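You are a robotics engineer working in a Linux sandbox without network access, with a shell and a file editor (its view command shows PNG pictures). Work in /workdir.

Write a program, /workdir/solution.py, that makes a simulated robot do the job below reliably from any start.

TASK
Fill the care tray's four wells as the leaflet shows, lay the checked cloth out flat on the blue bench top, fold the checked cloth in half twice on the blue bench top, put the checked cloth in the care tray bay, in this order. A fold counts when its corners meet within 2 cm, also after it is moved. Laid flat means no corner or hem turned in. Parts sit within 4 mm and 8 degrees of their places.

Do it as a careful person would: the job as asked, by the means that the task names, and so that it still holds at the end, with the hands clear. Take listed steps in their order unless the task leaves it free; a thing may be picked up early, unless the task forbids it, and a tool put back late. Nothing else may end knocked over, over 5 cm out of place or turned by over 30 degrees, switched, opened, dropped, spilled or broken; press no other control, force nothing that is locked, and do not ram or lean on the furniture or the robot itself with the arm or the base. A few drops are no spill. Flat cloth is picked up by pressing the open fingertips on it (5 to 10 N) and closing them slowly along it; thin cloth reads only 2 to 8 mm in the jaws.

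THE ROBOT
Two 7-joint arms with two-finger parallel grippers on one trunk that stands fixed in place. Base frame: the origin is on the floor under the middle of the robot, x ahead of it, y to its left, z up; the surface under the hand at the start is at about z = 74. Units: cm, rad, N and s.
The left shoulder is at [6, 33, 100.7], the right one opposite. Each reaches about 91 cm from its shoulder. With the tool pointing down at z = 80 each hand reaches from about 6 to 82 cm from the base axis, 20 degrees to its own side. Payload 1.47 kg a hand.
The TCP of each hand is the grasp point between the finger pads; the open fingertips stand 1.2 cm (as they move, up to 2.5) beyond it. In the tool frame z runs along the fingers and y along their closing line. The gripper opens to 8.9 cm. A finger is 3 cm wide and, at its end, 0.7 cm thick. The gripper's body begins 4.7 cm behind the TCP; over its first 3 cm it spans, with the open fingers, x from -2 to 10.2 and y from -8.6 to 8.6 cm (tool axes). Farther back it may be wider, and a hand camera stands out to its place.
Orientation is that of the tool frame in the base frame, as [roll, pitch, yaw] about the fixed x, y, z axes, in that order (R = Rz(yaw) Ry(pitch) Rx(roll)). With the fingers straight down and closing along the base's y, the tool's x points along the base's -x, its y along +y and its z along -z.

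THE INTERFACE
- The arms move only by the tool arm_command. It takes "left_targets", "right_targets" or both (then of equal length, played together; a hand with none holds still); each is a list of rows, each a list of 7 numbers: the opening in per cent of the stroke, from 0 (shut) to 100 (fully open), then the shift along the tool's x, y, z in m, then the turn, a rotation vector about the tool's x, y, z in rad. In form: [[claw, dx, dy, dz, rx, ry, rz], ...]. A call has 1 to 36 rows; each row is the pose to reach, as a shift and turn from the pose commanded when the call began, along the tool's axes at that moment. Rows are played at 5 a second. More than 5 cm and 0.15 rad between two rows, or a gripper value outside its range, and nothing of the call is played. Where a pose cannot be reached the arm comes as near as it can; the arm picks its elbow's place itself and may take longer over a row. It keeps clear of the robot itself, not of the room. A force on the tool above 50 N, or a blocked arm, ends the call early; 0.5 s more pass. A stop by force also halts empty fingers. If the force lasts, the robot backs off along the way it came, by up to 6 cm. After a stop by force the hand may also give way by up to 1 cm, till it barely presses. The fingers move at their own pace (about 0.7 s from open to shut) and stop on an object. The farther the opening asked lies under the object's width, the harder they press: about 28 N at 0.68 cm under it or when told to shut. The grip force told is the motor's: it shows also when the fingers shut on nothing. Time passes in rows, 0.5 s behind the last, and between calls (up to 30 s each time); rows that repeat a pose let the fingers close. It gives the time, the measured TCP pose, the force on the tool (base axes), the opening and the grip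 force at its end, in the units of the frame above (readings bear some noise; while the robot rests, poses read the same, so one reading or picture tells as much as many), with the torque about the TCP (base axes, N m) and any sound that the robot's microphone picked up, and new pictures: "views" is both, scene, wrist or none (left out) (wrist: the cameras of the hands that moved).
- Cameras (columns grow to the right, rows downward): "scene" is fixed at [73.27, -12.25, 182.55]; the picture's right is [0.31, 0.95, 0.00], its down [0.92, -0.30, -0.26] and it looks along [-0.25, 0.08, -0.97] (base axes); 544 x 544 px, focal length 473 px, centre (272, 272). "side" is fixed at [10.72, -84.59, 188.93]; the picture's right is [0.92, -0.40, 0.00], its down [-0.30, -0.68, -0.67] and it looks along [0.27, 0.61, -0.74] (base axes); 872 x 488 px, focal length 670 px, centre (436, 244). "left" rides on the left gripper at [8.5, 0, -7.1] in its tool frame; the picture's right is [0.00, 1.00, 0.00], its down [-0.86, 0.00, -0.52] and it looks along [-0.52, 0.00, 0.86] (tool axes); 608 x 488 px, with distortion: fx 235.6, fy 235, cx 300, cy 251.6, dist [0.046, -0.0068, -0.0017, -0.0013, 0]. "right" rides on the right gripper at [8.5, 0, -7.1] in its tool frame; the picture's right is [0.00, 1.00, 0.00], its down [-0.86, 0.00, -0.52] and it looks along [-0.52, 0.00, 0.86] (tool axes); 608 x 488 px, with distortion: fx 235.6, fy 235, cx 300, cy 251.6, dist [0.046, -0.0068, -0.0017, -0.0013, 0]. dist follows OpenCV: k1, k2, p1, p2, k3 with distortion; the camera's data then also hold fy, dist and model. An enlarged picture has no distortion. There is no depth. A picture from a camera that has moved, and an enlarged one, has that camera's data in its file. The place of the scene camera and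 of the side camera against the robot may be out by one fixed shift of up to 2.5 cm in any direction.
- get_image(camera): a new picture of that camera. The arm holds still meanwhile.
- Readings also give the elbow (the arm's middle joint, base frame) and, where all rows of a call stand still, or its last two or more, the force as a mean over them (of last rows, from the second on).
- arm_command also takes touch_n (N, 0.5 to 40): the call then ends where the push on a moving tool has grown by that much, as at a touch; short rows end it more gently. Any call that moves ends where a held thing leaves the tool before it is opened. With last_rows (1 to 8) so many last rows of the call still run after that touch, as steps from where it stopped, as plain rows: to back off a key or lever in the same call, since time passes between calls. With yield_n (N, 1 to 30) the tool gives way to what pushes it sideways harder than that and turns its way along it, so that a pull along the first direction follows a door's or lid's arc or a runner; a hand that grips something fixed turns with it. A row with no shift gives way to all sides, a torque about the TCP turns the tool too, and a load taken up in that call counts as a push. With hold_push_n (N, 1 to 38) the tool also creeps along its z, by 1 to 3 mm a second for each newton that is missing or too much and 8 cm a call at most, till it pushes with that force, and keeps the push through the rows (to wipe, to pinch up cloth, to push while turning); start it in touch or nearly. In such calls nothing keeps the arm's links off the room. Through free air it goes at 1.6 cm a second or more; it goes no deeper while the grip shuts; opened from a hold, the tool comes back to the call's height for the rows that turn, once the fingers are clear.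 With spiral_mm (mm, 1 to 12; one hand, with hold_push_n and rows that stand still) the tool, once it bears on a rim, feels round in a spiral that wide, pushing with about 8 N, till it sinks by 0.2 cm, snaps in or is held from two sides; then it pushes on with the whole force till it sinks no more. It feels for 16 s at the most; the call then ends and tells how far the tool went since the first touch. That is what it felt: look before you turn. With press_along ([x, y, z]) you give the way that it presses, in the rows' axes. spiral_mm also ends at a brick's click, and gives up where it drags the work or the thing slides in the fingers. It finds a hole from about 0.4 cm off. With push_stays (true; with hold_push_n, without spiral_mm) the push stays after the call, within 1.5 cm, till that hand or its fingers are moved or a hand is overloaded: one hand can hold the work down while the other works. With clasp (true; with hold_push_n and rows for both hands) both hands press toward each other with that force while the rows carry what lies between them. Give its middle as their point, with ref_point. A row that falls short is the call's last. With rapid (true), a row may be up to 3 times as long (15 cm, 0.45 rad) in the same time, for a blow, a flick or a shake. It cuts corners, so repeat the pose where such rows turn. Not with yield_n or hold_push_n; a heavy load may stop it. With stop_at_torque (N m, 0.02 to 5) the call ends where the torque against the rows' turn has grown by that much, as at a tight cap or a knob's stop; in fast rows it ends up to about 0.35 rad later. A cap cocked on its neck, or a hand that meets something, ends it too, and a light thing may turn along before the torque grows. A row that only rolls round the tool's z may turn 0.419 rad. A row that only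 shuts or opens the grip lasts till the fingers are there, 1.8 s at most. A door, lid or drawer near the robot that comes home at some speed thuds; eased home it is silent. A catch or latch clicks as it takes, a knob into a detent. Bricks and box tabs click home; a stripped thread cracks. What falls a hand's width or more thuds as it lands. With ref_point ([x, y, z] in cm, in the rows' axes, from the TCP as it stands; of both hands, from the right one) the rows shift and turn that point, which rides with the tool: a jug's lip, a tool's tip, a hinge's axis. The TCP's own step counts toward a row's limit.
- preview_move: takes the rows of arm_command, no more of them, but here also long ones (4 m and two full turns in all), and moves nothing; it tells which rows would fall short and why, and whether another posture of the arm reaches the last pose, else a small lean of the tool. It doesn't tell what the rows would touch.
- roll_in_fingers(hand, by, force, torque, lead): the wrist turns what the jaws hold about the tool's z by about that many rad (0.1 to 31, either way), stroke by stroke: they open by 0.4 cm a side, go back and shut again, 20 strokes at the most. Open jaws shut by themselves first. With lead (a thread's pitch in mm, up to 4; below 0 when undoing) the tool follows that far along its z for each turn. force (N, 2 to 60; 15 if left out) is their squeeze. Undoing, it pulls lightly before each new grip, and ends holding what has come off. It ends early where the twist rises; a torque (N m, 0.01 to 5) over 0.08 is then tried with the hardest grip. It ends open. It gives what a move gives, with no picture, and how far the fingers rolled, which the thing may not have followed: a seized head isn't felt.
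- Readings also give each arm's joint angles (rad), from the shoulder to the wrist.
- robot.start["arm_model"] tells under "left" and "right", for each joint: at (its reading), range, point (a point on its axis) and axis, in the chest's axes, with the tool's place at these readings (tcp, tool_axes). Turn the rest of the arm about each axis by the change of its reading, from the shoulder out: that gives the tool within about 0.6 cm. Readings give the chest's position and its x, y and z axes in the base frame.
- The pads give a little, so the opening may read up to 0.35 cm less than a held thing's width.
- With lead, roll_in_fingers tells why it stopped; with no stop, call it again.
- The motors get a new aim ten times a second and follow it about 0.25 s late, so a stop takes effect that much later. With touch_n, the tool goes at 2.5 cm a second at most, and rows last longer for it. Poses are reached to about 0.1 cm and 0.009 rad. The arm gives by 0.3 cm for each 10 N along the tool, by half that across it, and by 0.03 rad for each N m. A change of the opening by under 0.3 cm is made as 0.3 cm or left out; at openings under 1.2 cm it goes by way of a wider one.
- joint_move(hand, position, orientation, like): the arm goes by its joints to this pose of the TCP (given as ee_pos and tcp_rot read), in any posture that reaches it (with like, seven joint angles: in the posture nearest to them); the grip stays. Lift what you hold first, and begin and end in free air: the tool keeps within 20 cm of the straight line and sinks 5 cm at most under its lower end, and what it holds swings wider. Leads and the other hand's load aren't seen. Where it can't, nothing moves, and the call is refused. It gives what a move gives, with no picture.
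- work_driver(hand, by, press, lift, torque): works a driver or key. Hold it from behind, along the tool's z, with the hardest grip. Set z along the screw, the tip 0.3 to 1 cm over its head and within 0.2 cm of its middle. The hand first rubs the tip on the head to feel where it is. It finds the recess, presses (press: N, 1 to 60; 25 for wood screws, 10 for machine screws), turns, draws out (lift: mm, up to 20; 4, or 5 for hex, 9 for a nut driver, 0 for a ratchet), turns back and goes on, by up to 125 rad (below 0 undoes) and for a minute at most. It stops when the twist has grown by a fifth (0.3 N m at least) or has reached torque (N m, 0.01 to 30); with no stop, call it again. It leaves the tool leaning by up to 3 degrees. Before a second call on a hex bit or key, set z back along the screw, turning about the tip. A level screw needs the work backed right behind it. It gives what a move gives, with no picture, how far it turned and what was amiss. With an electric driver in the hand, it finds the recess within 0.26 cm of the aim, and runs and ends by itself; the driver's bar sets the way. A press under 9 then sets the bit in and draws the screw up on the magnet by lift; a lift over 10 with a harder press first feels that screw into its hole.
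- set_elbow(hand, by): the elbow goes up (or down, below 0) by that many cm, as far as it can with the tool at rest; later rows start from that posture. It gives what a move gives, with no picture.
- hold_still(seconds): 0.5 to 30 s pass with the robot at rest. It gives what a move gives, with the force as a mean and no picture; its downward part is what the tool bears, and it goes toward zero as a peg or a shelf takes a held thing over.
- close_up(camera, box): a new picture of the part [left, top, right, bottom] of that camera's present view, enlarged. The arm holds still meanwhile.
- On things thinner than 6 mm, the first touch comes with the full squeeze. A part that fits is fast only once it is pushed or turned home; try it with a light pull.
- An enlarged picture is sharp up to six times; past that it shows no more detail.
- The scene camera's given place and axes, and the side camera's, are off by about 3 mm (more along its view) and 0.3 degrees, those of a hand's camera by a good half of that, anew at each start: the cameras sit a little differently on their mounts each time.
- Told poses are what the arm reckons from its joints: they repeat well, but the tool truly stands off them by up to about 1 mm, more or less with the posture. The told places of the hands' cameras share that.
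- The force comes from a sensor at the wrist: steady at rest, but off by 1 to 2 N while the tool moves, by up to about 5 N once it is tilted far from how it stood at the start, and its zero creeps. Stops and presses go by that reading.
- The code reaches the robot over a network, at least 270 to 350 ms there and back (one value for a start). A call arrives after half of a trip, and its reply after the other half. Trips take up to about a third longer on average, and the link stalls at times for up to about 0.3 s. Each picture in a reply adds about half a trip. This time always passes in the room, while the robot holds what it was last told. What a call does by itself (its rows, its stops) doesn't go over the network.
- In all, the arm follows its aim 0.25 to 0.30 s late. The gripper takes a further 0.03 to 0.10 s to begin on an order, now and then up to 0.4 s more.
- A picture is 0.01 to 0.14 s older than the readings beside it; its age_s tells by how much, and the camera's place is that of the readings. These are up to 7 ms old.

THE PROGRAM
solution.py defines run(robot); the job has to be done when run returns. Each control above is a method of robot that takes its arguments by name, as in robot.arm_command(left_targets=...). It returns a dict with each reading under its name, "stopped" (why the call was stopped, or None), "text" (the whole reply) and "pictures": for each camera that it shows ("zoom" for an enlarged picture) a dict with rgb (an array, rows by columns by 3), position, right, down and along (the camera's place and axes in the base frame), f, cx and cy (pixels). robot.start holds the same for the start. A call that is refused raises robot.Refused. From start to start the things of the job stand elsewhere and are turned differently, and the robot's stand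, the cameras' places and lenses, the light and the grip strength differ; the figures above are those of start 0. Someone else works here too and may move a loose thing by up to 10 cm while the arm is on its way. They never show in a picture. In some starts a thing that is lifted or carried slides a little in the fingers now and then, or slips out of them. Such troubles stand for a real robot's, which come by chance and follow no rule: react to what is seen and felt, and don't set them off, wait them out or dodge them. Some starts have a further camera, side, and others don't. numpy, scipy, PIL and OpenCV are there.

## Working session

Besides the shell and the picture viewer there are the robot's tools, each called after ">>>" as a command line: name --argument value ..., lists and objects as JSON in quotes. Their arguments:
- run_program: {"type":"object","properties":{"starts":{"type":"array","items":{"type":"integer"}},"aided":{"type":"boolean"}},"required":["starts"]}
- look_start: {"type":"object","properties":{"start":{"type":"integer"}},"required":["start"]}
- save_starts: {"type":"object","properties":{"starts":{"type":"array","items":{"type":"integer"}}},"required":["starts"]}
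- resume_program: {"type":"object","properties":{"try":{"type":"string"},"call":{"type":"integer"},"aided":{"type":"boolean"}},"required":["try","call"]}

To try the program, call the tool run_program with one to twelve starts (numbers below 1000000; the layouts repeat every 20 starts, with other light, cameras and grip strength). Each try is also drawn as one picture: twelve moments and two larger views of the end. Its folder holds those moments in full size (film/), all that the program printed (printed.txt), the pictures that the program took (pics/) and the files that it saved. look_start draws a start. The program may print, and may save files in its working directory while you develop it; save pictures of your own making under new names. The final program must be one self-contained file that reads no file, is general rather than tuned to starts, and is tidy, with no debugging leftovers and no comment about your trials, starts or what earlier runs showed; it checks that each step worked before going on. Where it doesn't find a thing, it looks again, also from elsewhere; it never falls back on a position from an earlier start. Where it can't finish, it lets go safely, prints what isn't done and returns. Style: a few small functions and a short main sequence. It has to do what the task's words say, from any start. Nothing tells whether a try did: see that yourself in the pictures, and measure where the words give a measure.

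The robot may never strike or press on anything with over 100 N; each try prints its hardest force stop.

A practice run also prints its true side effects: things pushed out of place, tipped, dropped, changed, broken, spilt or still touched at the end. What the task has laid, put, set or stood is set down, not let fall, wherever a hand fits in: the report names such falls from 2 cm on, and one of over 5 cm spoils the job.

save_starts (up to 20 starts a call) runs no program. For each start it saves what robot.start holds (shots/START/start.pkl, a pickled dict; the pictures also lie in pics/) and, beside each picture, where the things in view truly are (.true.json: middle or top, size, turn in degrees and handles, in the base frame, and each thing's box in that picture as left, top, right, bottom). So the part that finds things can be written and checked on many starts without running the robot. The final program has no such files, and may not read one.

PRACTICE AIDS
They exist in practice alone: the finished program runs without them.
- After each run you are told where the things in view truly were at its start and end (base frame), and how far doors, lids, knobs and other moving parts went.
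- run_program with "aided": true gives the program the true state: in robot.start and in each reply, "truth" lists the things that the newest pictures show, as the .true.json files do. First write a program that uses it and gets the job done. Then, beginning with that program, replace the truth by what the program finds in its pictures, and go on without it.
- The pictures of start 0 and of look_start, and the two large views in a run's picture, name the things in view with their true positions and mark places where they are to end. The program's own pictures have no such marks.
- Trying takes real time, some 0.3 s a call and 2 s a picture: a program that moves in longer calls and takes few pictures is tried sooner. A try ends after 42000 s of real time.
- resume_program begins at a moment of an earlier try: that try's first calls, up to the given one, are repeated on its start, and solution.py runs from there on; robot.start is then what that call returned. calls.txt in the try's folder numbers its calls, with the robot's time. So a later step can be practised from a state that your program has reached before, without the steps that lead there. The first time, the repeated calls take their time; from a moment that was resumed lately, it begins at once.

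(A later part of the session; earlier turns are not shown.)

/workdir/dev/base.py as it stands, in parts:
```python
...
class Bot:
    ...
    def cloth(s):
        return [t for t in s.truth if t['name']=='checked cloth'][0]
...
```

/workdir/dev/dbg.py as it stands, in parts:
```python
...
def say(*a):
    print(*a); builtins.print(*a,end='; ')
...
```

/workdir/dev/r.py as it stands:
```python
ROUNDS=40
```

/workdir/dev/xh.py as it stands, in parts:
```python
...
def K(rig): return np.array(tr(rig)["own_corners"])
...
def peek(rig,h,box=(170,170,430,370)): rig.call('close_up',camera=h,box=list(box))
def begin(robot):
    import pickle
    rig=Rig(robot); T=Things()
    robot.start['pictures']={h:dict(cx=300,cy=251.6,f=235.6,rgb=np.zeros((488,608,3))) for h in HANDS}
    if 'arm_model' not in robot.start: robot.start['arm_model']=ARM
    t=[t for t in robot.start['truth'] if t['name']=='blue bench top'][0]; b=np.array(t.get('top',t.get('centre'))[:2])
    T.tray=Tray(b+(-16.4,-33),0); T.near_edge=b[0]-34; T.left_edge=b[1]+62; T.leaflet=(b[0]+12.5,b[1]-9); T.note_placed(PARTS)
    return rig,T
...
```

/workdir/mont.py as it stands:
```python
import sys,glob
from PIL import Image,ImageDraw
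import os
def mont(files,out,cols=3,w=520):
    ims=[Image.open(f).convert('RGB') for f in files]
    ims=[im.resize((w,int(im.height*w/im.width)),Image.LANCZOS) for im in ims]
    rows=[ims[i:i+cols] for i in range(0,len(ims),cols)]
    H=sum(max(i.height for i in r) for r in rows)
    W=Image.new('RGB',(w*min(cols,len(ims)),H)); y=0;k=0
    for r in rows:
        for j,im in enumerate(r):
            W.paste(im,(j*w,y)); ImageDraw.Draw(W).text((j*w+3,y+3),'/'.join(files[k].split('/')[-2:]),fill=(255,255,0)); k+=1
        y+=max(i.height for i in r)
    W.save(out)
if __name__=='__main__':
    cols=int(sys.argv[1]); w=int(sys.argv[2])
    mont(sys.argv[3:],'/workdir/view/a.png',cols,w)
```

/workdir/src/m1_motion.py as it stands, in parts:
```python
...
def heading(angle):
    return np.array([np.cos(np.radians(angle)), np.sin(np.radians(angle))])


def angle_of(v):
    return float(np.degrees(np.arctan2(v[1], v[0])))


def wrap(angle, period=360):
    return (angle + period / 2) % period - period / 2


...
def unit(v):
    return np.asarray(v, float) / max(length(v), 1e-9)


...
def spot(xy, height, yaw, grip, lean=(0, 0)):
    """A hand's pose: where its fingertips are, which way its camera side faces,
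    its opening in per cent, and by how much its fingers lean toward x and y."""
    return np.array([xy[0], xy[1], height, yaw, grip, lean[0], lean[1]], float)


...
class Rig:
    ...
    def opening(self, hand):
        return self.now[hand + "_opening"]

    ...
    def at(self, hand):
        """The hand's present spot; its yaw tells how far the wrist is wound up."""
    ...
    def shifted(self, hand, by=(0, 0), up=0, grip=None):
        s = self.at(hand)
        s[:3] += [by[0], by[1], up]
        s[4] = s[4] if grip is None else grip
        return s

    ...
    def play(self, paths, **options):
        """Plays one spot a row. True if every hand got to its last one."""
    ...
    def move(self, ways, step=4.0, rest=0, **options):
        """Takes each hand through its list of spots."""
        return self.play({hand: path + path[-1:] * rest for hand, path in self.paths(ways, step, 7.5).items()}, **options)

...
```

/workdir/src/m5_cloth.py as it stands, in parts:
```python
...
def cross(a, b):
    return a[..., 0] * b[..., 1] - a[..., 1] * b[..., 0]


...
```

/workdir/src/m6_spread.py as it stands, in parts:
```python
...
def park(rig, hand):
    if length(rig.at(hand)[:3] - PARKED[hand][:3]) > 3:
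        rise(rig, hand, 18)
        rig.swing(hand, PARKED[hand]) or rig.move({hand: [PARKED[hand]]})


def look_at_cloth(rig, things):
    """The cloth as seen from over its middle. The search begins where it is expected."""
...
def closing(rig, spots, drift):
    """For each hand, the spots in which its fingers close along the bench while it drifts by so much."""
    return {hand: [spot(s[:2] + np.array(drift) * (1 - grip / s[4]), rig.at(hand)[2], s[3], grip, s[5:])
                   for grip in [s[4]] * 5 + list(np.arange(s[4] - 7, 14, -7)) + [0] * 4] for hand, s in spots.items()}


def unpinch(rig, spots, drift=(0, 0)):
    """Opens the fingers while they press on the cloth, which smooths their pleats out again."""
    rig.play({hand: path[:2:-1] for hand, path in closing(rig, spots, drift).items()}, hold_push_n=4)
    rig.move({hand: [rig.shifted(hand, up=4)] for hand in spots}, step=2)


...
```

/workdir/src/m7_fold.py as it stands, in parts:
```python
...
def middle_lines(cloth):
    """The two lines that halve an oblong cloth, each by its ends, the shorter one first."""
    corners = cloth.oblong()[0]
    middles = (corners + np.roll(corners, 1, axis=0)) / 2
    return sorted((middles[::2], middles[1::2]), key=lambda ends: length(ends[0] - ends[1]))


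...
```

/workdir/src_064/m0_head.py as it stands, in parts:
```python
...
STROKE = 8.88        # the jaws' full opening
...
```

```bash
cd /workdir && cat src/m5_cloth.py src/m6_spread.py
```

```text
# ---------------------------------------------------------------- seeing the cloth

CLOTH = 33.4         # the length of a hem
CHECK = CLOTH / 12   # from one red check to the next
FIRST_CHECK = 0.85   # from two of the hems to the first red check; from the other two it is half a period more
SCRAP = 0.05         # a patch under this share of the cloth is taken for something else
TRACE = 0.25         # between the points of an outline

# A place on a hem: the directions along the hem and into the cloth, the kinds (+1 or -1) of that hem and, at a
# corner, of the hem that runs inward, and how sure all this is.
Hold = namedtuple("Hold", "xy along inward kind side sure")


def cloth_mask(warm, green, light, glare, seen, on_tray, cell):
    """The cloth among the places seen. Its pale checks are told from worn paint by the edges round them."""
    seen = ndimage.binary_erosion(seen, iterations=3)
    unlike = warm - 0.15 * light - green
    bench = seen & (unlike < 0.08)
    if bench.any():
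        unlike += np.where(glare, 4, 0.6) * np.maximum(light - np.percentile(light[bench], 97), 0) * (warm > 0.1)
    unlike_wood = np.minimum(0.87 - warm - 2.5 * green + 0.28 * np.minimum(light, 0), 0.8 * (light + warm / 2 - green / 3 + 1.35))
    unlike[on_tray] = np.minimum(unlike, unlike_wood)[on_tray]
    checked = seen & (disc_mean(seen & (green < -0.17) & (light > -2.2), 2.7, cell) > 0.005)
    marks = np.zeros(seen.shape, np.int32)
    marks[ndimage.binary_erosion(~checked | (unlike < 0.08), border_value=1)] = 1
    marks[ndimage.binary_erosion(checked & (unlike > 0.33), iterations=2)] = 2
    tones = np.dstack([np.minimum(unlike, 0.45), 0.4 * light, 0 * light])
    cv2.watershed(np.clip(128 + 150 * tones, 0, 255).astype(np.uint8), marks)
    mask = largest(disc_mean(marks == 2, 0.3, cell) > 0.4)
    return ndimage.binary_fill_holes(disc_mean(disc_mean(mask, 1, cell) > 0.001, 1, cell) > 0.999)


class Cloth:
    """The cloth's outline and checks, as one picture shows them."""

    def __init__(self, view, places, tray, near_edge):
        height = 0.2 + BAY_FLOOR * (tray.distance(places) < 0)
        warm, green, light = (cv2.GaussianBlur(tint, (0, 0), 1) for tint in view.tints(places, height))
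        colours = view.colours(places, height)
        seen = (colours.max(2) > 0) & (tray.distance(places, BLOCK, BLOCK_HALF) > 0) & (places[..., 0] > near_edge - 1.5)
        self.places, self.cell = places, cell_of(places)
        self.red = (warm / 4 - green).astype(np.float32)
        mask = cloth_mask(warm, green, light, colours[..., 1] > 246, seen, tray.distance(places) < 1.5, self.cell)
        self.depth = ndimage.distance_transform_edt(mask) * self.cell
        self.share = mask.sum() * (self.cell / CLOTH) ** 2
        if self.share > SCRAP:
            self.centre = places[mask].mean(0)
            rim = max(cv2.findContours(mask.astype(np.uint8), cv2.RETR_EXTERNAL, cv2.CHAIN_APPROX_NONE)[0], key=len)
            rim = ndimage.gaussian_filter1d(places[rim[:, 0, 1], rim[:, 0, 0]], 2, axis=0, mode="wrap")
            run = np.r_[0, np.cumsum(np.linalg.norm(np.diff(rim, axis=0), axis=1))]
            self.outline = np.c_[tuple(np.interp(np.arange(0, run[-1], TRACE), run, values) for values in rim.T)]

    def inside(self, xy, depth):
        """The nearest place that lies so deep within the outline."""
        places = self.places[self.depth >= min(depth, self.depth.max())]
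        return places[np.argmin(np.linalg.norm(places - xy, axis=1))]

    def stretch(self, index, start, end):
        """The outline from so many cm past one of its points to so many."""
        steps = np.round(np.linspace(start, end, round(abs(end - start) / TRACE) + 1) / TRACE).astype(int)
        return self.outline.take(index + steps, axis=0, mode="wrap")

    def hem_match(self, origin, along, inward, depth):
        """Near +1 or -1 if the checks lie as they do beside a hem of that kind, else near 0."""
        ahead, deep = np.meshgrid(0.2 + np.arange(0, 2, 1 / 16) * CHECK, 0.2 + np.arange(0, depth, 1 / 16) * CHECK)
        cells = (origin + ahead[..., None] * along + deep[..., None] * inward - self.places[0, 0]) / self.cell
        red = cv2.remap(self.red, cells[..., ::-1].astype(np.float32), None, cv2.INTER_LINEAR)
        return float(np.mean(red * np.cos(2 * np.pi * (deep - FIRST_CHECK) / CHECK)) / (0.42 * red.std() + 0.002))

    def tips(self, span=3):
        """The outline's sharp points: their index and the angle there."""
        before, after = (np.roll(self.outline, round(way * span / TRACE), axis=0) - self.outline for way in (1, -1))
        angles = np.degrees(np.arctan2(cross(after, before), (after * before).sum(1))) % 360
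        sharp = (angles == ndimage.minimum_filter1d(angles, round(span / TRACE), mode="wrap")) & (angles < 135)
        return [(index, angles[index]) for index in np.flatnonzero(sharp)]

    def corner(self, index):
        """The two holds at a sharp point of the outline, one for each of its hems."""
        (a, first), (b, second) = (line_through(self.stretch(index, way * 0.75, way * 4)) for way in (1, -1))
        xy = self.outline[index]
        if cross(first, second) > 0.5:
            xy = a + first * cross(b - a, second) / cross(first, second)
        one, other = self.hem_match(xy, first, second, 2), self.hem_match(xy, second, first, 2)
        sure = min(abs(one), abs(other), 1) * ramp(abs(first @ second), 0.6, 0.25) * ramp(length(xy - self.outline[index]), 1.4, 0.7)
        return (Hold(xy, first, second, np.sign(one), np.sign(other), sure),
                Hold(xy, second, first, np.sign(other), np.sign(one), sure))

    def hem_end(self, index, way, kind):
        """Follows a hem from a corner. The farthest hold on it, and how far along that is."""
        found = None, 0
        for run in np.arange(4, CLOTH - 3):
            middle, along = line_through(self.stretch(index, way * (run - CHECK), way * (run + CHECK)))
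            inward = turned(along, 90 * way)
            match = kind * self.hem_match(middle - CHECK * along, along, inward, 1)
            if match > 0.6:
                found = Hold(middle, -along, inward, kind, 0, min(match, 1)), run
            elif run > found[1] + 4:
                break
        return found

    def oblong(self):
        """The corners of the four straight sides that fit the outline, and how far each is from the cloth."""
        box = cv2.boxPoints(cv2.minAreaRect(self.outline.astype(np.float32))).astype(float)
        sides = []
        for a, b in zip(box, np.roll(box, -1, axis=0)):
            share, off = (self.outline - a) @ (b - a) / length(b - a) ** 2, np.abs(cross(self.outline - a, unit(b - a)))
            near = (np.abs(share - 0.5) < 0.42) & (off < 2.5)
            sides.append(line_through(self.outline[near]) if near.sum() > 20 else (a, unit(b - a)))
        corners = np.array([a + u * cross(b - a, v) / cross(u, v) for (a, u), (b, v) in zip(sides[-1:] + sides, sides)])
        return corners, np.linalg.norm(self.outline[:, None] - corners, axis=2).min(0)

    def bluntness(self):
        """For each corner of the oblong: above 0 if the cloth is turned in there, so that it falls short and has no point."""
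        corners, gaps = self.oblong()
        nearest = np.linalg.norm(self.outline[:, None] - corners, axis=2).argmin(0)
        points = [(self.stretch(index, -2, 2)[[0, -1]].mean(0) - self.outline[index]) @ unit(corners.mean(0) - corner)
                  for index, corner in zip(nearest, corners)]
        return gaps - points + 0.12

    def has_size(self, times, leeway=1.0):
        """Whether the outline is as long and as wide as that of the cloth folded in half so many times."""
        corners, gaps = self.oblong()
        opposite = np.linalg.norm(corners - np.roll(corners, 1, axis=0), axis=1).reshape(2, 2)
        excess = opposite[:, np.argsort(opposite.sum(0))] - CLOTH / np.array([(1, 1), (2, 1), (2, 2)][times])
        if times == 0:
            return self.share > 0.97 and excess.min() > -1.1 and excess.mean(0).min() > -0.6 and gaps.max() < 4.2
        return (self.share * 2 ** times > 1 - 0.08 * leeway and -1.3 * leeway < excess.min()
                and excess.max() < 1.4 * leeway and gaps.max() < 1.8 * leeway)

    def evenness(self):
        """How evenly the checks run on over the whole top layer, both ways; a pleat breaks their beat."""
        places, red = self.places[self.depth > 1.2], self.red[self.depth > 1.2]
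        red = (red - red.mean()) / red.std()
        return min(max(abs(np.mean(red * np.exp(2j * np.pi * places @ heading(angle_of(side) + slant) / CHECK)))
                       for slant in range(-6, 7)) for side in np.diff(self.oblong()[0][:3], axis=0))

    def lies_folded(self, times):
        """Whether the cloth lies folded in half so many times; for none, whether it lies flat."""
        return self.has_size(times) and (self.bluntness().max() < 0 if times == 0 else times == 1 or self.evenness() > 0.31)


def cross(a, b):
    return a[..., 0] * b[..., 1] - a[..., 1] * b[..., 0]


def line_through(points):
    """The middle of some points, and the direction in which they run."""
    middle = points.mean(0)
    along = np.linalg.svd(points - middle)[2][0]
    return middle, along * np.sign(along @ (points[-1] - points[0]) + 1e-9)


# ---------------------------------------------------------------- lifting and laying the cloth

PARKED = {"left": spot((30, 52), 25, 40, 45), "right": spot((38, -42), 25, -15, 45)}

# Where a hand pinches, which way from there is to lead when the cloth is laid, and the jaws' opening.
Pinch = namedtuple("Pinch", "xy facing opening")

# A hand's way leads over the cloth, onto it, up, over to the laying's course, out to the full width and along it.
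Plan = namedtuple("Plan", "merit ways middle direction laying")
OVER, ONTO, UP, HIGH, ACROSS, TAUT, READY = range(7)

# A manner of laying held cloth down. The course is that of the fingertips: how far ahead of the laid cloth's
# middle, how high, and how far the wrist leads. The cover is the bench that it takes: how far ahead and to each side.
# The jaws let it go by opening to so many per cent.
Laying = namedtuple("Laying", "course cover release")
BY_TIP = Laying(((-23, 47, 0), (-23, 45, 0), (22, 3, 0), (24, 0.6, 0)), ((-26, 8), (0, 17), (27, 3)), 45)
SPREADING = ((-23.5, 36, 0), (-23.5, 32, 0), (-10.5, 24, 0), (10.5, 4, 0), (13.5, 3, 0), (13.5, 0.4, 0))
BY_EDGE = Laying(SPREADING, ((-17, 15), (0, 22), (17, 17)), 45)
BY_HEM = Laying(SPREADING, ((-22, 17), (0, 20), (17, 17)), 45)
FOLDING = ((-15, 20, 0), (-15, 17, 0), (-7, 12.5, 10), (4, 2.3, 25), (7, 1.3, 25))
FIRST_FOLD = Laying(FOLDING, ((-11, 17), (9, 17)), 30)
SECOND_FOLD = Laying(FOLDING, ((-13, 10), (9, 10)), 30)


def park(rig, hand):
    if length(rig.at(hand)[:3] - PARKED[hand][:3]) > 3:
        rise(rig, hand, 18)
        rig.swing(hand, PARKED[hand]) or rig.move({hand: [PARKED[hand]]})


def look_at_cloth(rig, things):
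    """The cloth as seen from over its middle. The search begins where it is expected."""
    for centre in (things.cloth, *CLOTH_LOOKOUTS):
        for _ in range(3):
            hand, other = HANDS[::-1] if length(centre - SHOULDER["right"][:2]) < 78 else HANDS
            park(rig, other)
            rise(rig, hand, 18)
            outward = bearing(hand, centre)
            rig.swing(hand, vantage(centre - 9 * heading(outward), 35, outward, 100, 31))
            view = snapshot(rig, hand, centre, 32)
            things.note_bench(view, centre)
            cloth = Cloth(view, grid(centre, 32, 0.1), things.tray, things.near_edge)
            if cloth.share <= SCRAP:
                break
            things.cloth = cloth.centre
            if length(cloth.centre - centre) < 7:
                if DEBUG: show(rig, cloth, things)
                return cloth
            centre = cloth.centre
    raise Trouble("the cloth is not to be seen")


def winding(hand, way):
    """How far the wrist winds up along a way whose yaws run on without a jump."""
    turns = np.array([s[3] - bearing(hand, s) for s in way])
    return np.abs(turns - turns[0] + wrap(turns[0])).max()


def room_along(things, hand, way):
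    return min(things.room(hand_points(reaching(hand, s))) for s in way)


def best_way_round(things, hand, way, liking, settled=None):
    """The half turn, if any, that keeps a wrist from its stop and gives the hand most room, as far as its way is settled."""
    def merit(turn):
        turned_way = way + [0, 0, 0, turn, 0, 0, 0]
        room = room_along(things, hand, turned_way[:settled])
        return min(room - 1, 0, (160 - winding(hand, turned_way)) / 4) - liking * turn / 180 - winding(hand, turned_way) / 1000

    turn = max((0, 180), key=merit)
    return turn, merit(turn)


def home_of(things):
    """The middle of the part of the bench where both hands work best."""
    return np.array([max(48, things.near_edge + 20), max(things.tray.centre[1] + 42, 4)])


def best_middle(things, laying, courses, direction):
    """Where to lay the cloth for the most room and reach to spare, and a merit for that place."""
    home = home_of(things)
    middles = grid(home, 18, 1.5).reshape(-1, 2)
    cover = turned([(ahead, way * side) for ahead, side in laying.cover for way in (-1, 1)], direction)
    margins = [things.free_bench(middles[:, None] + cover).min(1) - 1]
    for hand, course in courses.items():
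        for s in [*course[1:], *np.linspace(course[-3], course[-1], 4)[1:3]]:
            leaning = s.copy()
            leaning[5:] += (15 if s[2] < 5 else 30) * heading(bearing(hand, s[:2] + home))
            margins.append(0.6 * reach_left(hand, leaning, middles))
            if s[2] < 25:
                margins.append(things.room(hand_points(s) + np.c_[middles, np.zeros(len(middles))][:, None]) - 1)
        if laying is FIRST_FOLD:
            next_pinch = 7 * heading(direction) * SIDE[hand] * np.sign(heading(direction)[1])
            margins.append(0.6 * reach_left(hand, spot(next_pinch, 0.5, 0, 0), middles) - 0.5)
    upright = np.min([reach_left(hand, course[-1], middles) for hand, course in courses.items()], axis=0)
    merits = np.minimum(np.min(margins, axis=0), 1.5) + 0.25 * np.minimum(upright, 1) - 0.05 * np.linalg.norm(middles - home, axis=1)
    return middles[np.argmax(merits)], merits.max()


def can_pinch(things, hand, s):
    return (reach_left(hand, s)[0] > 0 and things.room(hand_points(s)) > 0
            and s[0] > things.near_edge + 1.5 and s[1] < things.left_edge - 1.5)


def hands_clear(ways):
    """Whether two hands keep clear of each other at each spot of their ways."""
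    return len(ways) == 1 or all(spatial.distance.cdist(hand_points(a), hand_points(b)).min() > 1.2
                                 for a, b in zip(*ways.values()))


def plans(things, pinches, laying, facing, directions, merit=0, width=None):
    """Plans to pinch the cloth and lay it with its facing side toward each of some directions."""
    centre = np.mean([pinch.xy for pinch in pinches.values()], axis=0)
< truncated lines 268-287 >
...ay in ways.items()}, direction)
        for way in ways.values():
            way[ACROSS:, :2] += middle
        if room > -4 and hands_clear(ways) and all(
                can_pinch(things, hand, way[ONTO]) and winding(hand, way) < 170 for hand, way in ways.items()):
            yield Plan(worth + room, ways, middle, direction, laying)


def pair_plans(things, a, b, laying, slants, merit=0, width=None):
    """Plans for two pinches, with either hand at the first. They lay the cloth at each of some slants
    from the course that has the hands side by side."""
    for hands in (HANDS, HANDS[::-1]):
        pinches = dict(zip(hands, (a, b)))
        pair = angle_of(pinches["left"].xy - pinches["right"].xy)
        awkward = abs(wrap(pair - 90 - np.mean([bearing(hand, pinch.xy) for hand, pinch in pinches.items()])))
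        across = 1 if wrap(pair - angle_of(heading(a.facing) + heading(b.facing))) > 0 else -1
        if awkward < 105:
            yield from plans(things, pinches, laying, pair - 90 * across,
                             90 - 90 * across + np.array(slants), merit - (awkward / 80) ** 2, width)


def first_possible(rig, choices):
    """The best of some plans that the arms can follow, with an idle hand out of the way, or None."""
    ranked = sorted(choices, key=lambda plan: -plan.merit)
    for plan in islice((plan for plan in ranked if hands_clear(rig.paths(plan.ways, 4, 12))), 8):
        for hand in set(HANDS) - set(plan.ways):
            park(rig, hand)
        if rig.can_move(plan.ways):
            if DEBUG: print('  plan merit %.1f' % plan.merit, plan.middle.round(), plan.direction, {h: np.round(w[[1, 4, -1]][:, [0, 1, 3]]).tolist() for h, w in plan.ways.items()})
            return plan
    return None


def holding(rig, hands, thickness=0.08):
    return all(rig.opening(hand) > thickness for hand in hands)


def closing(rig, spots, drift):
    """For each hand, the spots in which its fingers close along the bench while it drifts by so much."""
    return {hand: [spot(s[:2] + np.array(drift) * (1 - grip / s[4]), rig.at(hand)[2], s[3], grip, s[5:])
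                   for grip in [s[4]] * 5 + list(np.arange(s[4] - 7, 14, -7)) + [0] * 4] for hand, s in spots.items()}


def unpinch(rig, spots, drift=(0, 0)):
    """Opens the fingers while they press on the cloth, which smooths their pleats out again."""
    rig.play({hand: path[:2:-1] for hand, path in closing(rig, spots, drift).items()}, hold_push_n=4)
    rig.move({hand: [rig.shifted(hand, up=4)] for hand in spots}, step=2)


def pinch_up(rig, spots, thickness=0.08, drift=(0, 0)):
    """Presses the open fingertips on the cloth and closes them along it. True if each hand then holds enough."""
    if not rig.move({hand: [s + [0, 0, 3, 0, 0, 0, 0]] for hand, s in spots.items()}):
        return False
    rig.move({hand: [s] for hand, s in spots.items()}, step=0.5, touch_n=5)
    rig.play(closing(rig, spots, drift), hold_push_n=6)
    rig.move({hand: [rig.shifted(hand, up=0.3)] for hand in spots}, rest=2)
    if DEBUG: info(rig, spots, 'pinch')
    if holding(rig, spots, thickness):
        return True
    unpinch(rig, spots, drift)
    return False


def pinch_doubled(rig, spots):
    """Pinches a doubled cloth at its crease and lifts that a little. Both layers then stand up in a ridge
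    that runs to the open side, where the other hand closes on it. A ridge that jams the jaws is smoothed out again."""
    (first, crease), (second, hems) = spots.items()
    if not (rig.move({hand: [s + [0, 0, 6, 0, 0, 0, 0]] for hand, s in spots.items()})
            and pinch_up(rig, {first: crease})):
        return False
    shutting = [spot(hems[:2], 0.7, hems[3], grip, hems[5:]) for grip in (hems[4], 30, 0, 0)]
    if rig.move({first: [rig.shifted(first, up=3.5)]}, step=1) and rig.move({second: shutting[:1]}, step=1.5):
        rig.play({second: shutting})
    if DEBUG: info(rig, spots, 'doubled')
    if holding(rig, [first]) and 0.33 < rig.opening(second) < 1.05:
        return True
    rig.move({hand: [spot(s[:2], 0.5, s[3], 0, s[5:])] for hand, s in spots.items()}, step=0.5, touch_n=5)
    unpinch(rig, spots)
    return False


def let_go(rig, hands, opening=45):
    rig.move({hand: [rig.shifted(hand, grip=opening)] for hand in hands}, rest=1)
    rig.move({hand: [rig.shifted(hand, -8 * rig.pose(hand)[1][:2, 2], 8)] for hand in hands}, step=2)


def put_down(rig, ways):
    """Lays whatever still hangs from the hands on the bench, along the rest of their ways if they can."""
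    if any(holding(rig, [hand]) for hand in ways):
        stage = READY if rig.at(next(iter(ways)))[2] > 15 else -2
        if not any(rig.move({hand: way[first:] for hand, way in ways.items()}, step=2) for first in (stage, -2)):
            for hand in ways:
                rig.move({hand: [rig.shifted(hand, up=1.5 - rig.at(hand)[2])]}, step=0.5, touch_n=5)
    let_go(rig, ways)


def relay(rig, things, plan):
    """Pinches the cloth, lifts it and lays it down. True if all went as planned."""
    ways = plan.ways

    def follow(first, last, **options):
        return rig.move({hand: way[first:last] for hand, way in ways.items()}, **options) and holding(rig, ways)

    follow(OVER, ONTO)
    take = pinch_doubled if plan.laying is SECOND_FOLD else pinch_up
    if not take(rig, {hand: way[ONTO] for hand, way in ways.items()}):
        let_go(rig, ways)
        return False
    things.cloth = plan.middle
    done = follow(UP, TAUT, step=2.5)
    if done and all(length(way[TAUT] - way[ACROSS]) > 0.2 for way in ways.values()):
        if not follow(TAUT, READY, step=0.4, touch_n=4):
            for hand, way in ways.items():
                way[TAUT:, :2] += rig.at(hand)[:2] - way[TAUT, :2] + 0.7 * unit(way[ACROSS, :2] - way[TAUT, :2])
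    done = done and follow(READY, READY + 1, step=3, rest=3)
    if DEBUG: cc(rig, 'hang'); info(rig, ways)
    done = done and follow(READY + 1, None, step=2)
    if done:
        let_go(rig, ways, plan.laying.release)
    else:
        put_down(rig, ways)
    return done


# ---------------------------------------------------------------- spreading the cloth

SQUARE_ON = (0, 15, -15, 30, -30)


def hem_pinch(hold, side_inset):
    return Pinch(hold.xy + 3.2 * hold.inward + side_inset * abs(hold.side) * hold.along, angle_of(-hold.inward), 45)


def hem_holds(cloth):
    """Pairs of holds on one hem, with their merit and the length of hem between them."""
    corners = [(index, cloth.corner(index)) for index, _ in cloth.tips()]
    corners = [(index, holds) for index, holds in corners if holds[0].sure > 0.55]
    for a, b in combinations([hold for _, holds in corners for hold in holds], 2):
        join = unit(b.xy - a.xy)
        fit = min(a.along @ join, -b.along @ join)
        if a.kind == b.kind and a.side != b.side and fit > 0 and 20 < length(b.xy - a.xy) < CLOTH + 1.5:
            same_face = cross(a.along, a.inward) * cross(b.along, b.inward) < 0
            yield 1 + a.sure + b.sure + fit - 2 * (not same_face), a, b, CLOTH - 0.2
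    for index, holds in corners:
        for way, hold in zip((1, -1), holds):
            end, run = cloth.hem_end(index, way, hold.kind)
            if end and length(end.xy - hold.xy) > 17:
                yield hold.sure + run / CLOTH, hold, end, run


def hem_plans(things, cloth):
    """Plans to lift the cloth by one hem. Where corners may lie on each other, a deeper pinch takes the upper one."""
    for merit, a, b, run in sorted(hem_holds(cloth), key=lambda pair: -pair[0]):
        inset = 5 if b.side and cloth.share < 0.58 else 1.7
        yield pair_plans(things, hem_pinch(a, inset), hem_pinch(b, inset), BY_HEM, SQUARE_ON, merit,
                         run - inset * (1 + abs(b.side)))


def edge_plans(things, cloth):
    """Plans to lift the cloth by the ends of a long side of its outline, so that all other folds fall open."""
    hull = cv2.approxPolyDP(cv2.convexHull(cloth.outline.astype(np.float32)), 2, True)[:, 0]
    for a, b in zip(hull, np.roll(hull, 1, axis=0)):
        ends = [cloth.inside(end, 2.5) for end in (a, b)]
        span, outward = length(ends[0] - ends[1]), angle_of(ends[0] - ends[1]) + 90
        outward += 180 * (heading(outward) @ (a + b - 2 * cloth.centre) < 0)
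        if 16 < span < 40:
            yield from pair_plans(things, *(Pinch(end, outward, 45) for end in ends), BY_EDGE, SQUARE_ON[:3],
                                  -abs(span - 27) / 5, min(span + 10, 38))


def tip_pinches(cloth):
    """Places to lift the cloth by one hand, the best first: true corners, other sharp points, its middle."""
    pinches = [(-9, Pinch(cloth.inside(cloth.centre, 4), facing, 50)) for facing in (0, 90)]
    for index, angle in cloth.tips():
        xy, sure = cloth.outline[index], cloth.corner(index)[0].sure
        inward = unit(cloth.stretch(index, -4, 4).mean(0) - xy)
        pinches.append((2 * ramp(sure, 0.5, 0.9) - angle / 100 - 0.02 * xy[0], Pinch(xy + 3.3 * inward, angle_of(-inward), 50)))
    return [pinch for _, pinch in sorted(pinches, key=lambda pair: -pair[0])]


def tip_plans(things, cloth):
    for pinch in tip_pinches(cloth):
        yield chain(*(plans(things, {hand: pinch}, BY_TIP, pinch.facing, (90, 70, 110, 270, 250, 290)) for hand in HANDS))


def wipe(rig, things, ends, outward, distance):
    """Strokes two corners outward and draws the cloth their way, which pulls its curls and pleats flat.
    The stroke is as long as there is room for. False if there is none."""
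    ends = ends[np.argsort(-ends[:, 1])]
    wider = 0.4 + np.clip((CLOTH - length(ends[0] - ends[1])) / 2 - 0.2, 0, 2)
    for stroke in np.arange(distance, 1, -1):
        ways = {}
        for hand, corner, other in zip(HANDS, ends, ends[::-1]):
            along = unit(other - corner)
            way = np.array([spot(corner - back * outward + aside * along, height, angle_of(-along), 0) for back, aside, height
                            in ((3.5, 3.5, 14), (3.5, 3.5, 0.7), (1.2, 1.5, 0.5), (1.2 - stroke, 1.5 - wider, 0.5))])
            way[:, 3] += best_way_round(things, hand, way, 0.4)[0]
            ways[hand] = way
        if (things.free_bench(ends + (stroke - 1.2) * outward).min() > -0.5 and hands_clear(rig.paths(ways, 4, 12))
                and all(room_along(things, hand, way) > 0.3 for hand, way in ways.items())):
            break
    else:
        return False
    if rig.move({hand: way[:2] for hand, way in ways.items()}):
        rig.move({hand: way[2:3] for hand, way in ways.items()}, step=0.7)
        rig.play({hand: [reaching(hand, way[2] + share * (way[3] - way[2]))
                         for share in (0, 0, 0, 0.15, 0.3, 0.5, 0.7, 0.85, 1, 1)] for hand, way in ways.items()}, hold_push_n=4)
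        if DEBUG: info(rig, ways, 'wipe'); say('WIPE', stroke)
    rig.move({hand: [rig.shifted(hand, up=8)] for hand in ways}, step=3)
    return True


def mend(rig, things, corner, inward, gap):
    """Frees a corner that is tucked under by a gap: lifts it by its diagonal, sets it down farther out and strokes it
    back in, so that its tip rolls out. False if there is no room for that."""
    hand, other = sorted(HANDS, key=lambda hand: length(corner - SHOULDER[hand][:2] - 30 * heading(0)))
    deep = 2 * max(gap - 1.3, 0)
    way = np.array([spot(corner + (inset + deep) * inward, height, angle_of(-inward), grip) for inset, height, grip in (
        (4.6, 14, 45), (4.6, 0.5, 45), (4.6, 2.5 + deep, 0), (3.1 - deep, 2.5 + deep, 0), (3.1, 0.3, 0), (4.9, 0.3, 45))])
    way[:, 3] += best_way_round(things, hand, way, 0)[0]
    way[1:] = [reaching(hand, s, level=True) for s in way[1:]]
    if not all(can_pinch(things, hand, s) for s in way[1:]):
        return False
    park(rig, other)
    if rig.move({hand: way[:1]}) and pinch_up(rig, {hand: way[1]}):
        rig.move({hand: way[2:5]}, step=1)
        unpinch(rig, {hand: way[5]}, -1.8 * inward)
    let_go(rig, [hand])
    return True


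class Spreader:
    """Opens the cloth out step by step, and remembers what the last steps did."""

    def __init__(self):
        self.wipes, self.missed, self.held = [], [], {}
        self.widest, self.stuck, self.mends = 0, 0, 0

    def is_new(self, plan):
        """False for a plan that pinches where pinches have just failed, or the side that was last held in vain."""
        tried = [(places, 3) for places in self.missed] + [(self.held, 10)] * (self.stuck > 0)
        return not any(all(length(way[ONTO, :2] - places[hand]) < reach for hand, way in plan.ways.items())
                       for places, reach in tried if set(places) == set(plan.ways))

    def smooth(self, rig, things, cloth):
        """Wipes or mends a cloth that is nearly flat. False if neither is due."""
        corners, gaps = cloth.oblong()
        while self.wipes and cloth.share > 0.86:
            direction, distance = self.wipes.pop(0)
            ends = np.argsort(corners @ heading(direction))[2:]
            if gaps[ends].max() > 2.6:
                break
            if wipe(rig, things, corners[ends], unit(corners[ends].mean(0) - corners.mean(0)), distance):
                return True
        self.wipes = []
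        worst = np.argmax(cloth.bluntness())
        inward = unit(corners.mean(0) - corners[worst])
        if (self.mends < 3 and cloth.has_size(0) and not cloth.lies_folded(0)
                and mend(rig, things, corners[worst], inward, gaps[worst])):
            if DEBUG: say('MEND', gaps[worst].round(1))
            away = 180 * (inward[0] < 0)
            self.mends, self.wipes = self.mends + 1, [(away, 4), (away + 180, 2)]
            return True
        return False

    def lift(self, rig, things, cloth):
        """Relays the cloth once: by two hands while that opens it wider, else by one."""
        if not self.missed:
            self.stuck = 0 if cloth.share > self.widest + 0.04 else self.stuck + 1
            self.widest = max(self.widest, cloth.share)
        by_two = chain(hem_plans(things, cloth), [edge_plans(things, cloth)]) if self.stuck < 3 else ()
        for choices in chain(by_two, tip_plans(things, cloth)):
            plan = first_possible(rig, filter(self.is_new, choices))
            if plan:
                done = relay(rig, things, plan)
                if DEBUG: say(('TIP' if len(plan.ways) == 1 else 'HEM' if plan.laying is BY_HEM else 'EDGE') + ('' if done else ' FAILED'), plan.direction)
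                self.widest, self.mends = self.widest * (plan.laying is not BY_TIP), 0
                if done and plan.laying is not BY_TIP:
                    self.wipes = [(plan.direction + 180, 6), (plan.direction, 2)]
                    self.held = {hand: way[-1, :2] for hand, way in plan.ways.items()}
                self.missed = [] if done else self.missed[-2:] + [{hand: way[ONTO, :2] for hand, way in plan.ways.items()}]
                return
        if DEBUG: say('NOPLAN')
        self.missed, self.held, self.stuck = [], {}, 0
        survey(rig, things)
```

```bash
cd /workdir; cat mk.sh last.sh; ls runs | tail -12
```

```text
#!/bin/bash
cat "$@" > /workdir/solution.py
#!/bin/bash
# montage of the newest run's pictures: last.sh cols width [pattern]
cd /workdir; d=$(ls -d runs/* | sort -V | tail -1); python3 mont.py $1 $2 $(ls $d/pics/*${3}*.png | grep -v /000_); echo $d; date
064_start90
064_start91
065_start81
066_start81
067_start81
068_start91
069_start91
070_start91
071_start91
072_start91
073_start91
074_start91
```

```bash
cd /workdir && sed -n 205,214p runs/072_start91/calls.txt | cut -c1-160; cat runs/072_start91/log.txt | tail -12 | cut -c1-330; grep -n "scoop" -B2 -A16 src_064/m7_fold.py | sed -n 1,70p; cat dev/x19.py
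```

```text
205 517.9 s arm_command
206 519.6 s arm_command
207 521.5 s arm_command
208 522.8 s arm_command
209 525.6 s joint_move
210 527.3 s arm_command
211 527.7 s close_up
212 531.1 s arm_command
213 532.6 s arm_command
214 534.9 s arm_command

 before 1 [1.6, 1.2, 0.1, -2.9] [-1.1, -0.1, 0.9, 0.1] [0.1, 0.1, 0.8, 0.1] 4.7
   pinch right [41.9, 7.7, 1.0, -69.0, 0.0, 4.7, 2.1] F [0.5, 0.9, 4.8] open 0.61 ff 15.5 q [0.7, 0.5, 0.2, 2.0, -0.2, 0.6, 2.2]

 hang True 0.35 [3.4, 3.2, 3.7, 4.0] [0.1, 0.6, 2.0, 0.4] [-6.4, -6.3, -6.0, -6.9]
LOOK call 40 t 527.3 area 26.3 true 0.26 [[26.2, -19.3, 74.6], [26.3, -19.3, 74.5], [26.3, -18.0, 74.1], [25.9, -19.1, 74.7]] sides [16.8 17.7 17.1 16.7] gaps [0.5 0.4 0.4 0.8] mism 1.2 1.3 blunt [-0.6 -0.7 -0.8  0. ] even 0.43

 before -1 [0.0, 0.1, 0.1, -0.3] [-0.4, -0.4, 0.9, -0.2] [0.6, 0.5, 0.1, 0.7] 1.3
   pinch right [34.1, -4.9, 0.3, 1.6, 0.0, 0.3, -5.1] F [0.1, 1.3, 1.1] open 0.29 ff 28.1 q [0.4, 0.2, 0.4, 2.5, -0.3, 0.6, 1.0]
LOOK call 55 t 555.2 area 25.9 true 0.24 [[26.2, -19.8, 74.7], [26.3, -19.9, 74.5], [26.3, -18.6, 74.1], [25.9, -19.5, 74.7]] sides [16.7 17.4 17.1 16.5] gaps [0.3 0.4 0.4 0.8] mism 1.0 1.3 blunt [-0.8 -0.6 -0.8 -0. ] even 0.42

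 end [0.0, 0.1, 0.1, -0.3] [-0.3, -0.4, 0.9, -0.0] [0.7, 0.5, 0.1, 0.7] 1.3
RIM_COURSE=((-8.2,19),(-8.2,15.5),(1.8,7),(9.2,7),(15.2,3.1),(17.7,1.9))
def draw_over_rim(rig, things, cloth, crease_side, way):
    park(rig, "left")
    crease, opposite = max((ends[::w] for ends in middle_lines(cloth) for w in (1, -1)), key=lambda ends: ends[0] @ heading(crease_side))
    outward = unit(crease - opposite)
    yaw = things.tray.turn + wrap(angle_of(outward) + 90 - things.tray.turn, 180)
    grasp = spot(crease - outward, 0.9, yaw, 45, -5 * outward)
    ahead = way * heading(things.tray.turn + 90)
    course = [spot(crease - 3 * outward, 4, yaw, 0), spot(crease - 7 * outward, 19, yaw, 0)]
    course += [spot(things.tray.place((BAY[0] - 0.3, 11.15 + way * s)), h, things.tray.turn, 0, -20 * ahead * (h < 10)) for s, h in RIM_COURSE]
    if rig.move({"right": [grasp + [0, 0, 15, 0, 0, 0, 0]]}) and pinch_up(rig, {"right": grasp}, 0.3, -2 * outward):
        ok=rig.move({"right": course[:3]}, step=2.5, rest=2); k=K(rig); say('\n hang',ok,rig.opening('right'),k[:,2]-74,k[:,1]-rig.at('right')[1],k[:,0]-rig.at('right')[0]); peek(rig,'right',(100,150,500,488))
        ok=rig.move({"right": course[3:]}, step=2.5)
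    end = rig.at("right")
    let_go(rig, ["right"], 30)
    return end[:2] - 6 * ahead, angle_of(ahead)
def state(rig,tag):
    k=K(rig); say('\n',tag,k[:,0]-k[:,0].mean(),k[:,1]-k[:,1].mean(),k[:,2]-74,np.round(mism(k)[1],1))
def run(robot):
    rig,T=begin(robot)
    cloth=look_at_cloth(rig,T,K(rig)[:,:2].mean(0))
    plan=first_possible(rig,second_fold_plans(T,cloth,240))
    done,xy=relay(rig,plan); side=plan.direction
    for way in (1,-1):
        cloth=look_at_cloth(rig,T,xy); state(rig,'before %d'%way)
        xy,side=draw_over_rim(rig,T,cloth,side,way)
        if way<0 and 0: break
    cloth=look_at_cloth(rig,T,xy); state(rig,'end')
```

```bash
cd /workdir && cat > dev/x21.py <<'EOF'
ROUNDS=30
def scoop2(rig, things, cloth, crease_side, depth, beyond, lean, push):
    crease, opposite = max((ends[::order] for ends in middle_lines(cloth) for order in (1, -1)), key=lambda ends: ends[0] @ heading(crease_side))
    outward = unit(crease - opposite)
    crease = crease + outward * max((xy - crease) @ outward for xy in cloth.outline if abs(cross(xy - crease, outward)) < 2)
    yaw = things.tray.turn + wrap(angle_of(outward) + 90 - things.tray.turn, 180)
    half=(depth+beyond)/2
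    grasp = spot(crease + (beyond - half) * outward, 0.9, yaw, 200*half/STROKE, -lean * outward)
    spots={'right':grasp}; drift=-half*outward
    k0=K(rig)
    rig.move({"right": [grasp + [0, 0, 15, 0, 0, 0, 0],grasp + [0, 0, 3, 0, 0, 0, 0]]})
    rig.move({'right':[grasp]}, step=0.5, touch_n=5)
    p=closing(rig, spots, drift)['right']
    rig.play({'right':p[:5]}, hold_push_n=push); z=rig.at('right')[2]; peek(rig,'right',(160,150,440,350))
    rig.play(closing(rig, spots, drift), hold_push_n=push)
    rig.move({'right': [rig.shifted('right', up=0.3)]}, rest=2); peek(rig,'right',(160,150,440,350))
    say('\n',(depth,beyond,lean,push),'z',z,'open',rig.opening('right'),'slid',(K(rig)-k0)[:,:2]@outward)
    unpinch(rig,spots,drift)
def run(robot):
    rig,T=begin(robot); T.cloth=K(rig)[:,:2].mean(0); park(rig,'left')
    for v in ((3.2,1.6,5,6),(3.2,1.6,0,6),(3.2,1.6,2.5,12),(4.4,1.2,2.5,12)):
        scoop2(rig,T,look_at_cloth(rig,T),90,*v)
    look_at_cloth(rig,T)
EOF
./mk.sh src/m[0-7]*.py dev/dbg.py dev/r.py dev/xh.py dev/x21.py
```

```text
(no output)
```

>>> resume_program --try "072_start91" --call 211 --aided true

```text
start 91: the program ran to its end; ended at 638 s after 56 calls; force stops 0; side effects: none; picture: runs/075_start91/film.png
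truly, at the start (base frame, cm): flax oil bottle middle [58.4, -43.7, 78.9], turned -39.0 degrees; wax tin middle [50.7, -7.1, 75.7], turned 80.0 degrees; scouring salt jar middle [59.1, -36.5, 77.5], turned -49.0 degrees; pot brush middle [57.6, -21.6, 77.5], turned 89.0 degrees; checked cloth middle [41.1, 31.4, 75.7], its own corners [[36.4, 34.2, 74.1], [30.5, 27.9, 74.7], [46.6, 33.7, 75.7], [49.1, 41.2, 74.4]], 26% lying open; blue bench top top [53.0, 0.0, 74.0], turned -90.0 degrees; care tray bay top [33.5, -33.0, 74.6], turned -90.0 degrees; care tray middle [36.6, -33.0, 75.4], turned -90.0 degrees; leaflet middle [75.5, -29.0, 87.3], turned -90.0 degrees
truly, at the end (base frame, cm): flax oil bottle middle [47.5, -24.8, 80.3], turned -37.0 degrees; wax tin middle [47.4, -30.3, 77.1], turned 80.0 degrees; scouring salt jar middle [47.5, -35.9, 78.9], turned -45.0 degrees; pot brush middle [47.5, -41.3, 78.9], turned 77.0 degrees; checked cloth middle [33.9, -13.1, 74.6], its own corners [[26.6, -21.4, 74.7], [26.7, -21.4, 74.5], [26.7, -20.1, 74.1], [26.2, -20.7, 74.5]], 24% lying open; blue bench top top [53.0, 0.0, 74.0], turned -90.0 degrees; care tray bay top [33.5, -33.0, 74.6], turned -90.0 degrees; care tray middle [36.6, -33.0, 75.4], turned -90.0 degrees
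4: 26% (1.3) 
 (3.2, 1.6, 5, 6) z 0.0 open 0.29 slid [-0.6, -0.6, -0.6, -0.5]; 17: 26% (1.3) 
 (3.2, 1.6, 0, 6) z 0.2 open 0.24 slid [-0.5, -0.5, -0.5, -0.2]; 30: 26% (1.3) 
 (3.2, 1.6, 2.5, 12) z -0.0 open 0.32 slid [0.3, 0.4, 0.4, 0.5]; 43: 25% (1.3) 
 (4.4, 1.2, 2.5, 12) z -0.2 open 1.04 slid [0.1, 0.1, 0.2, 0.1]; 56: 25% (1.3)
```

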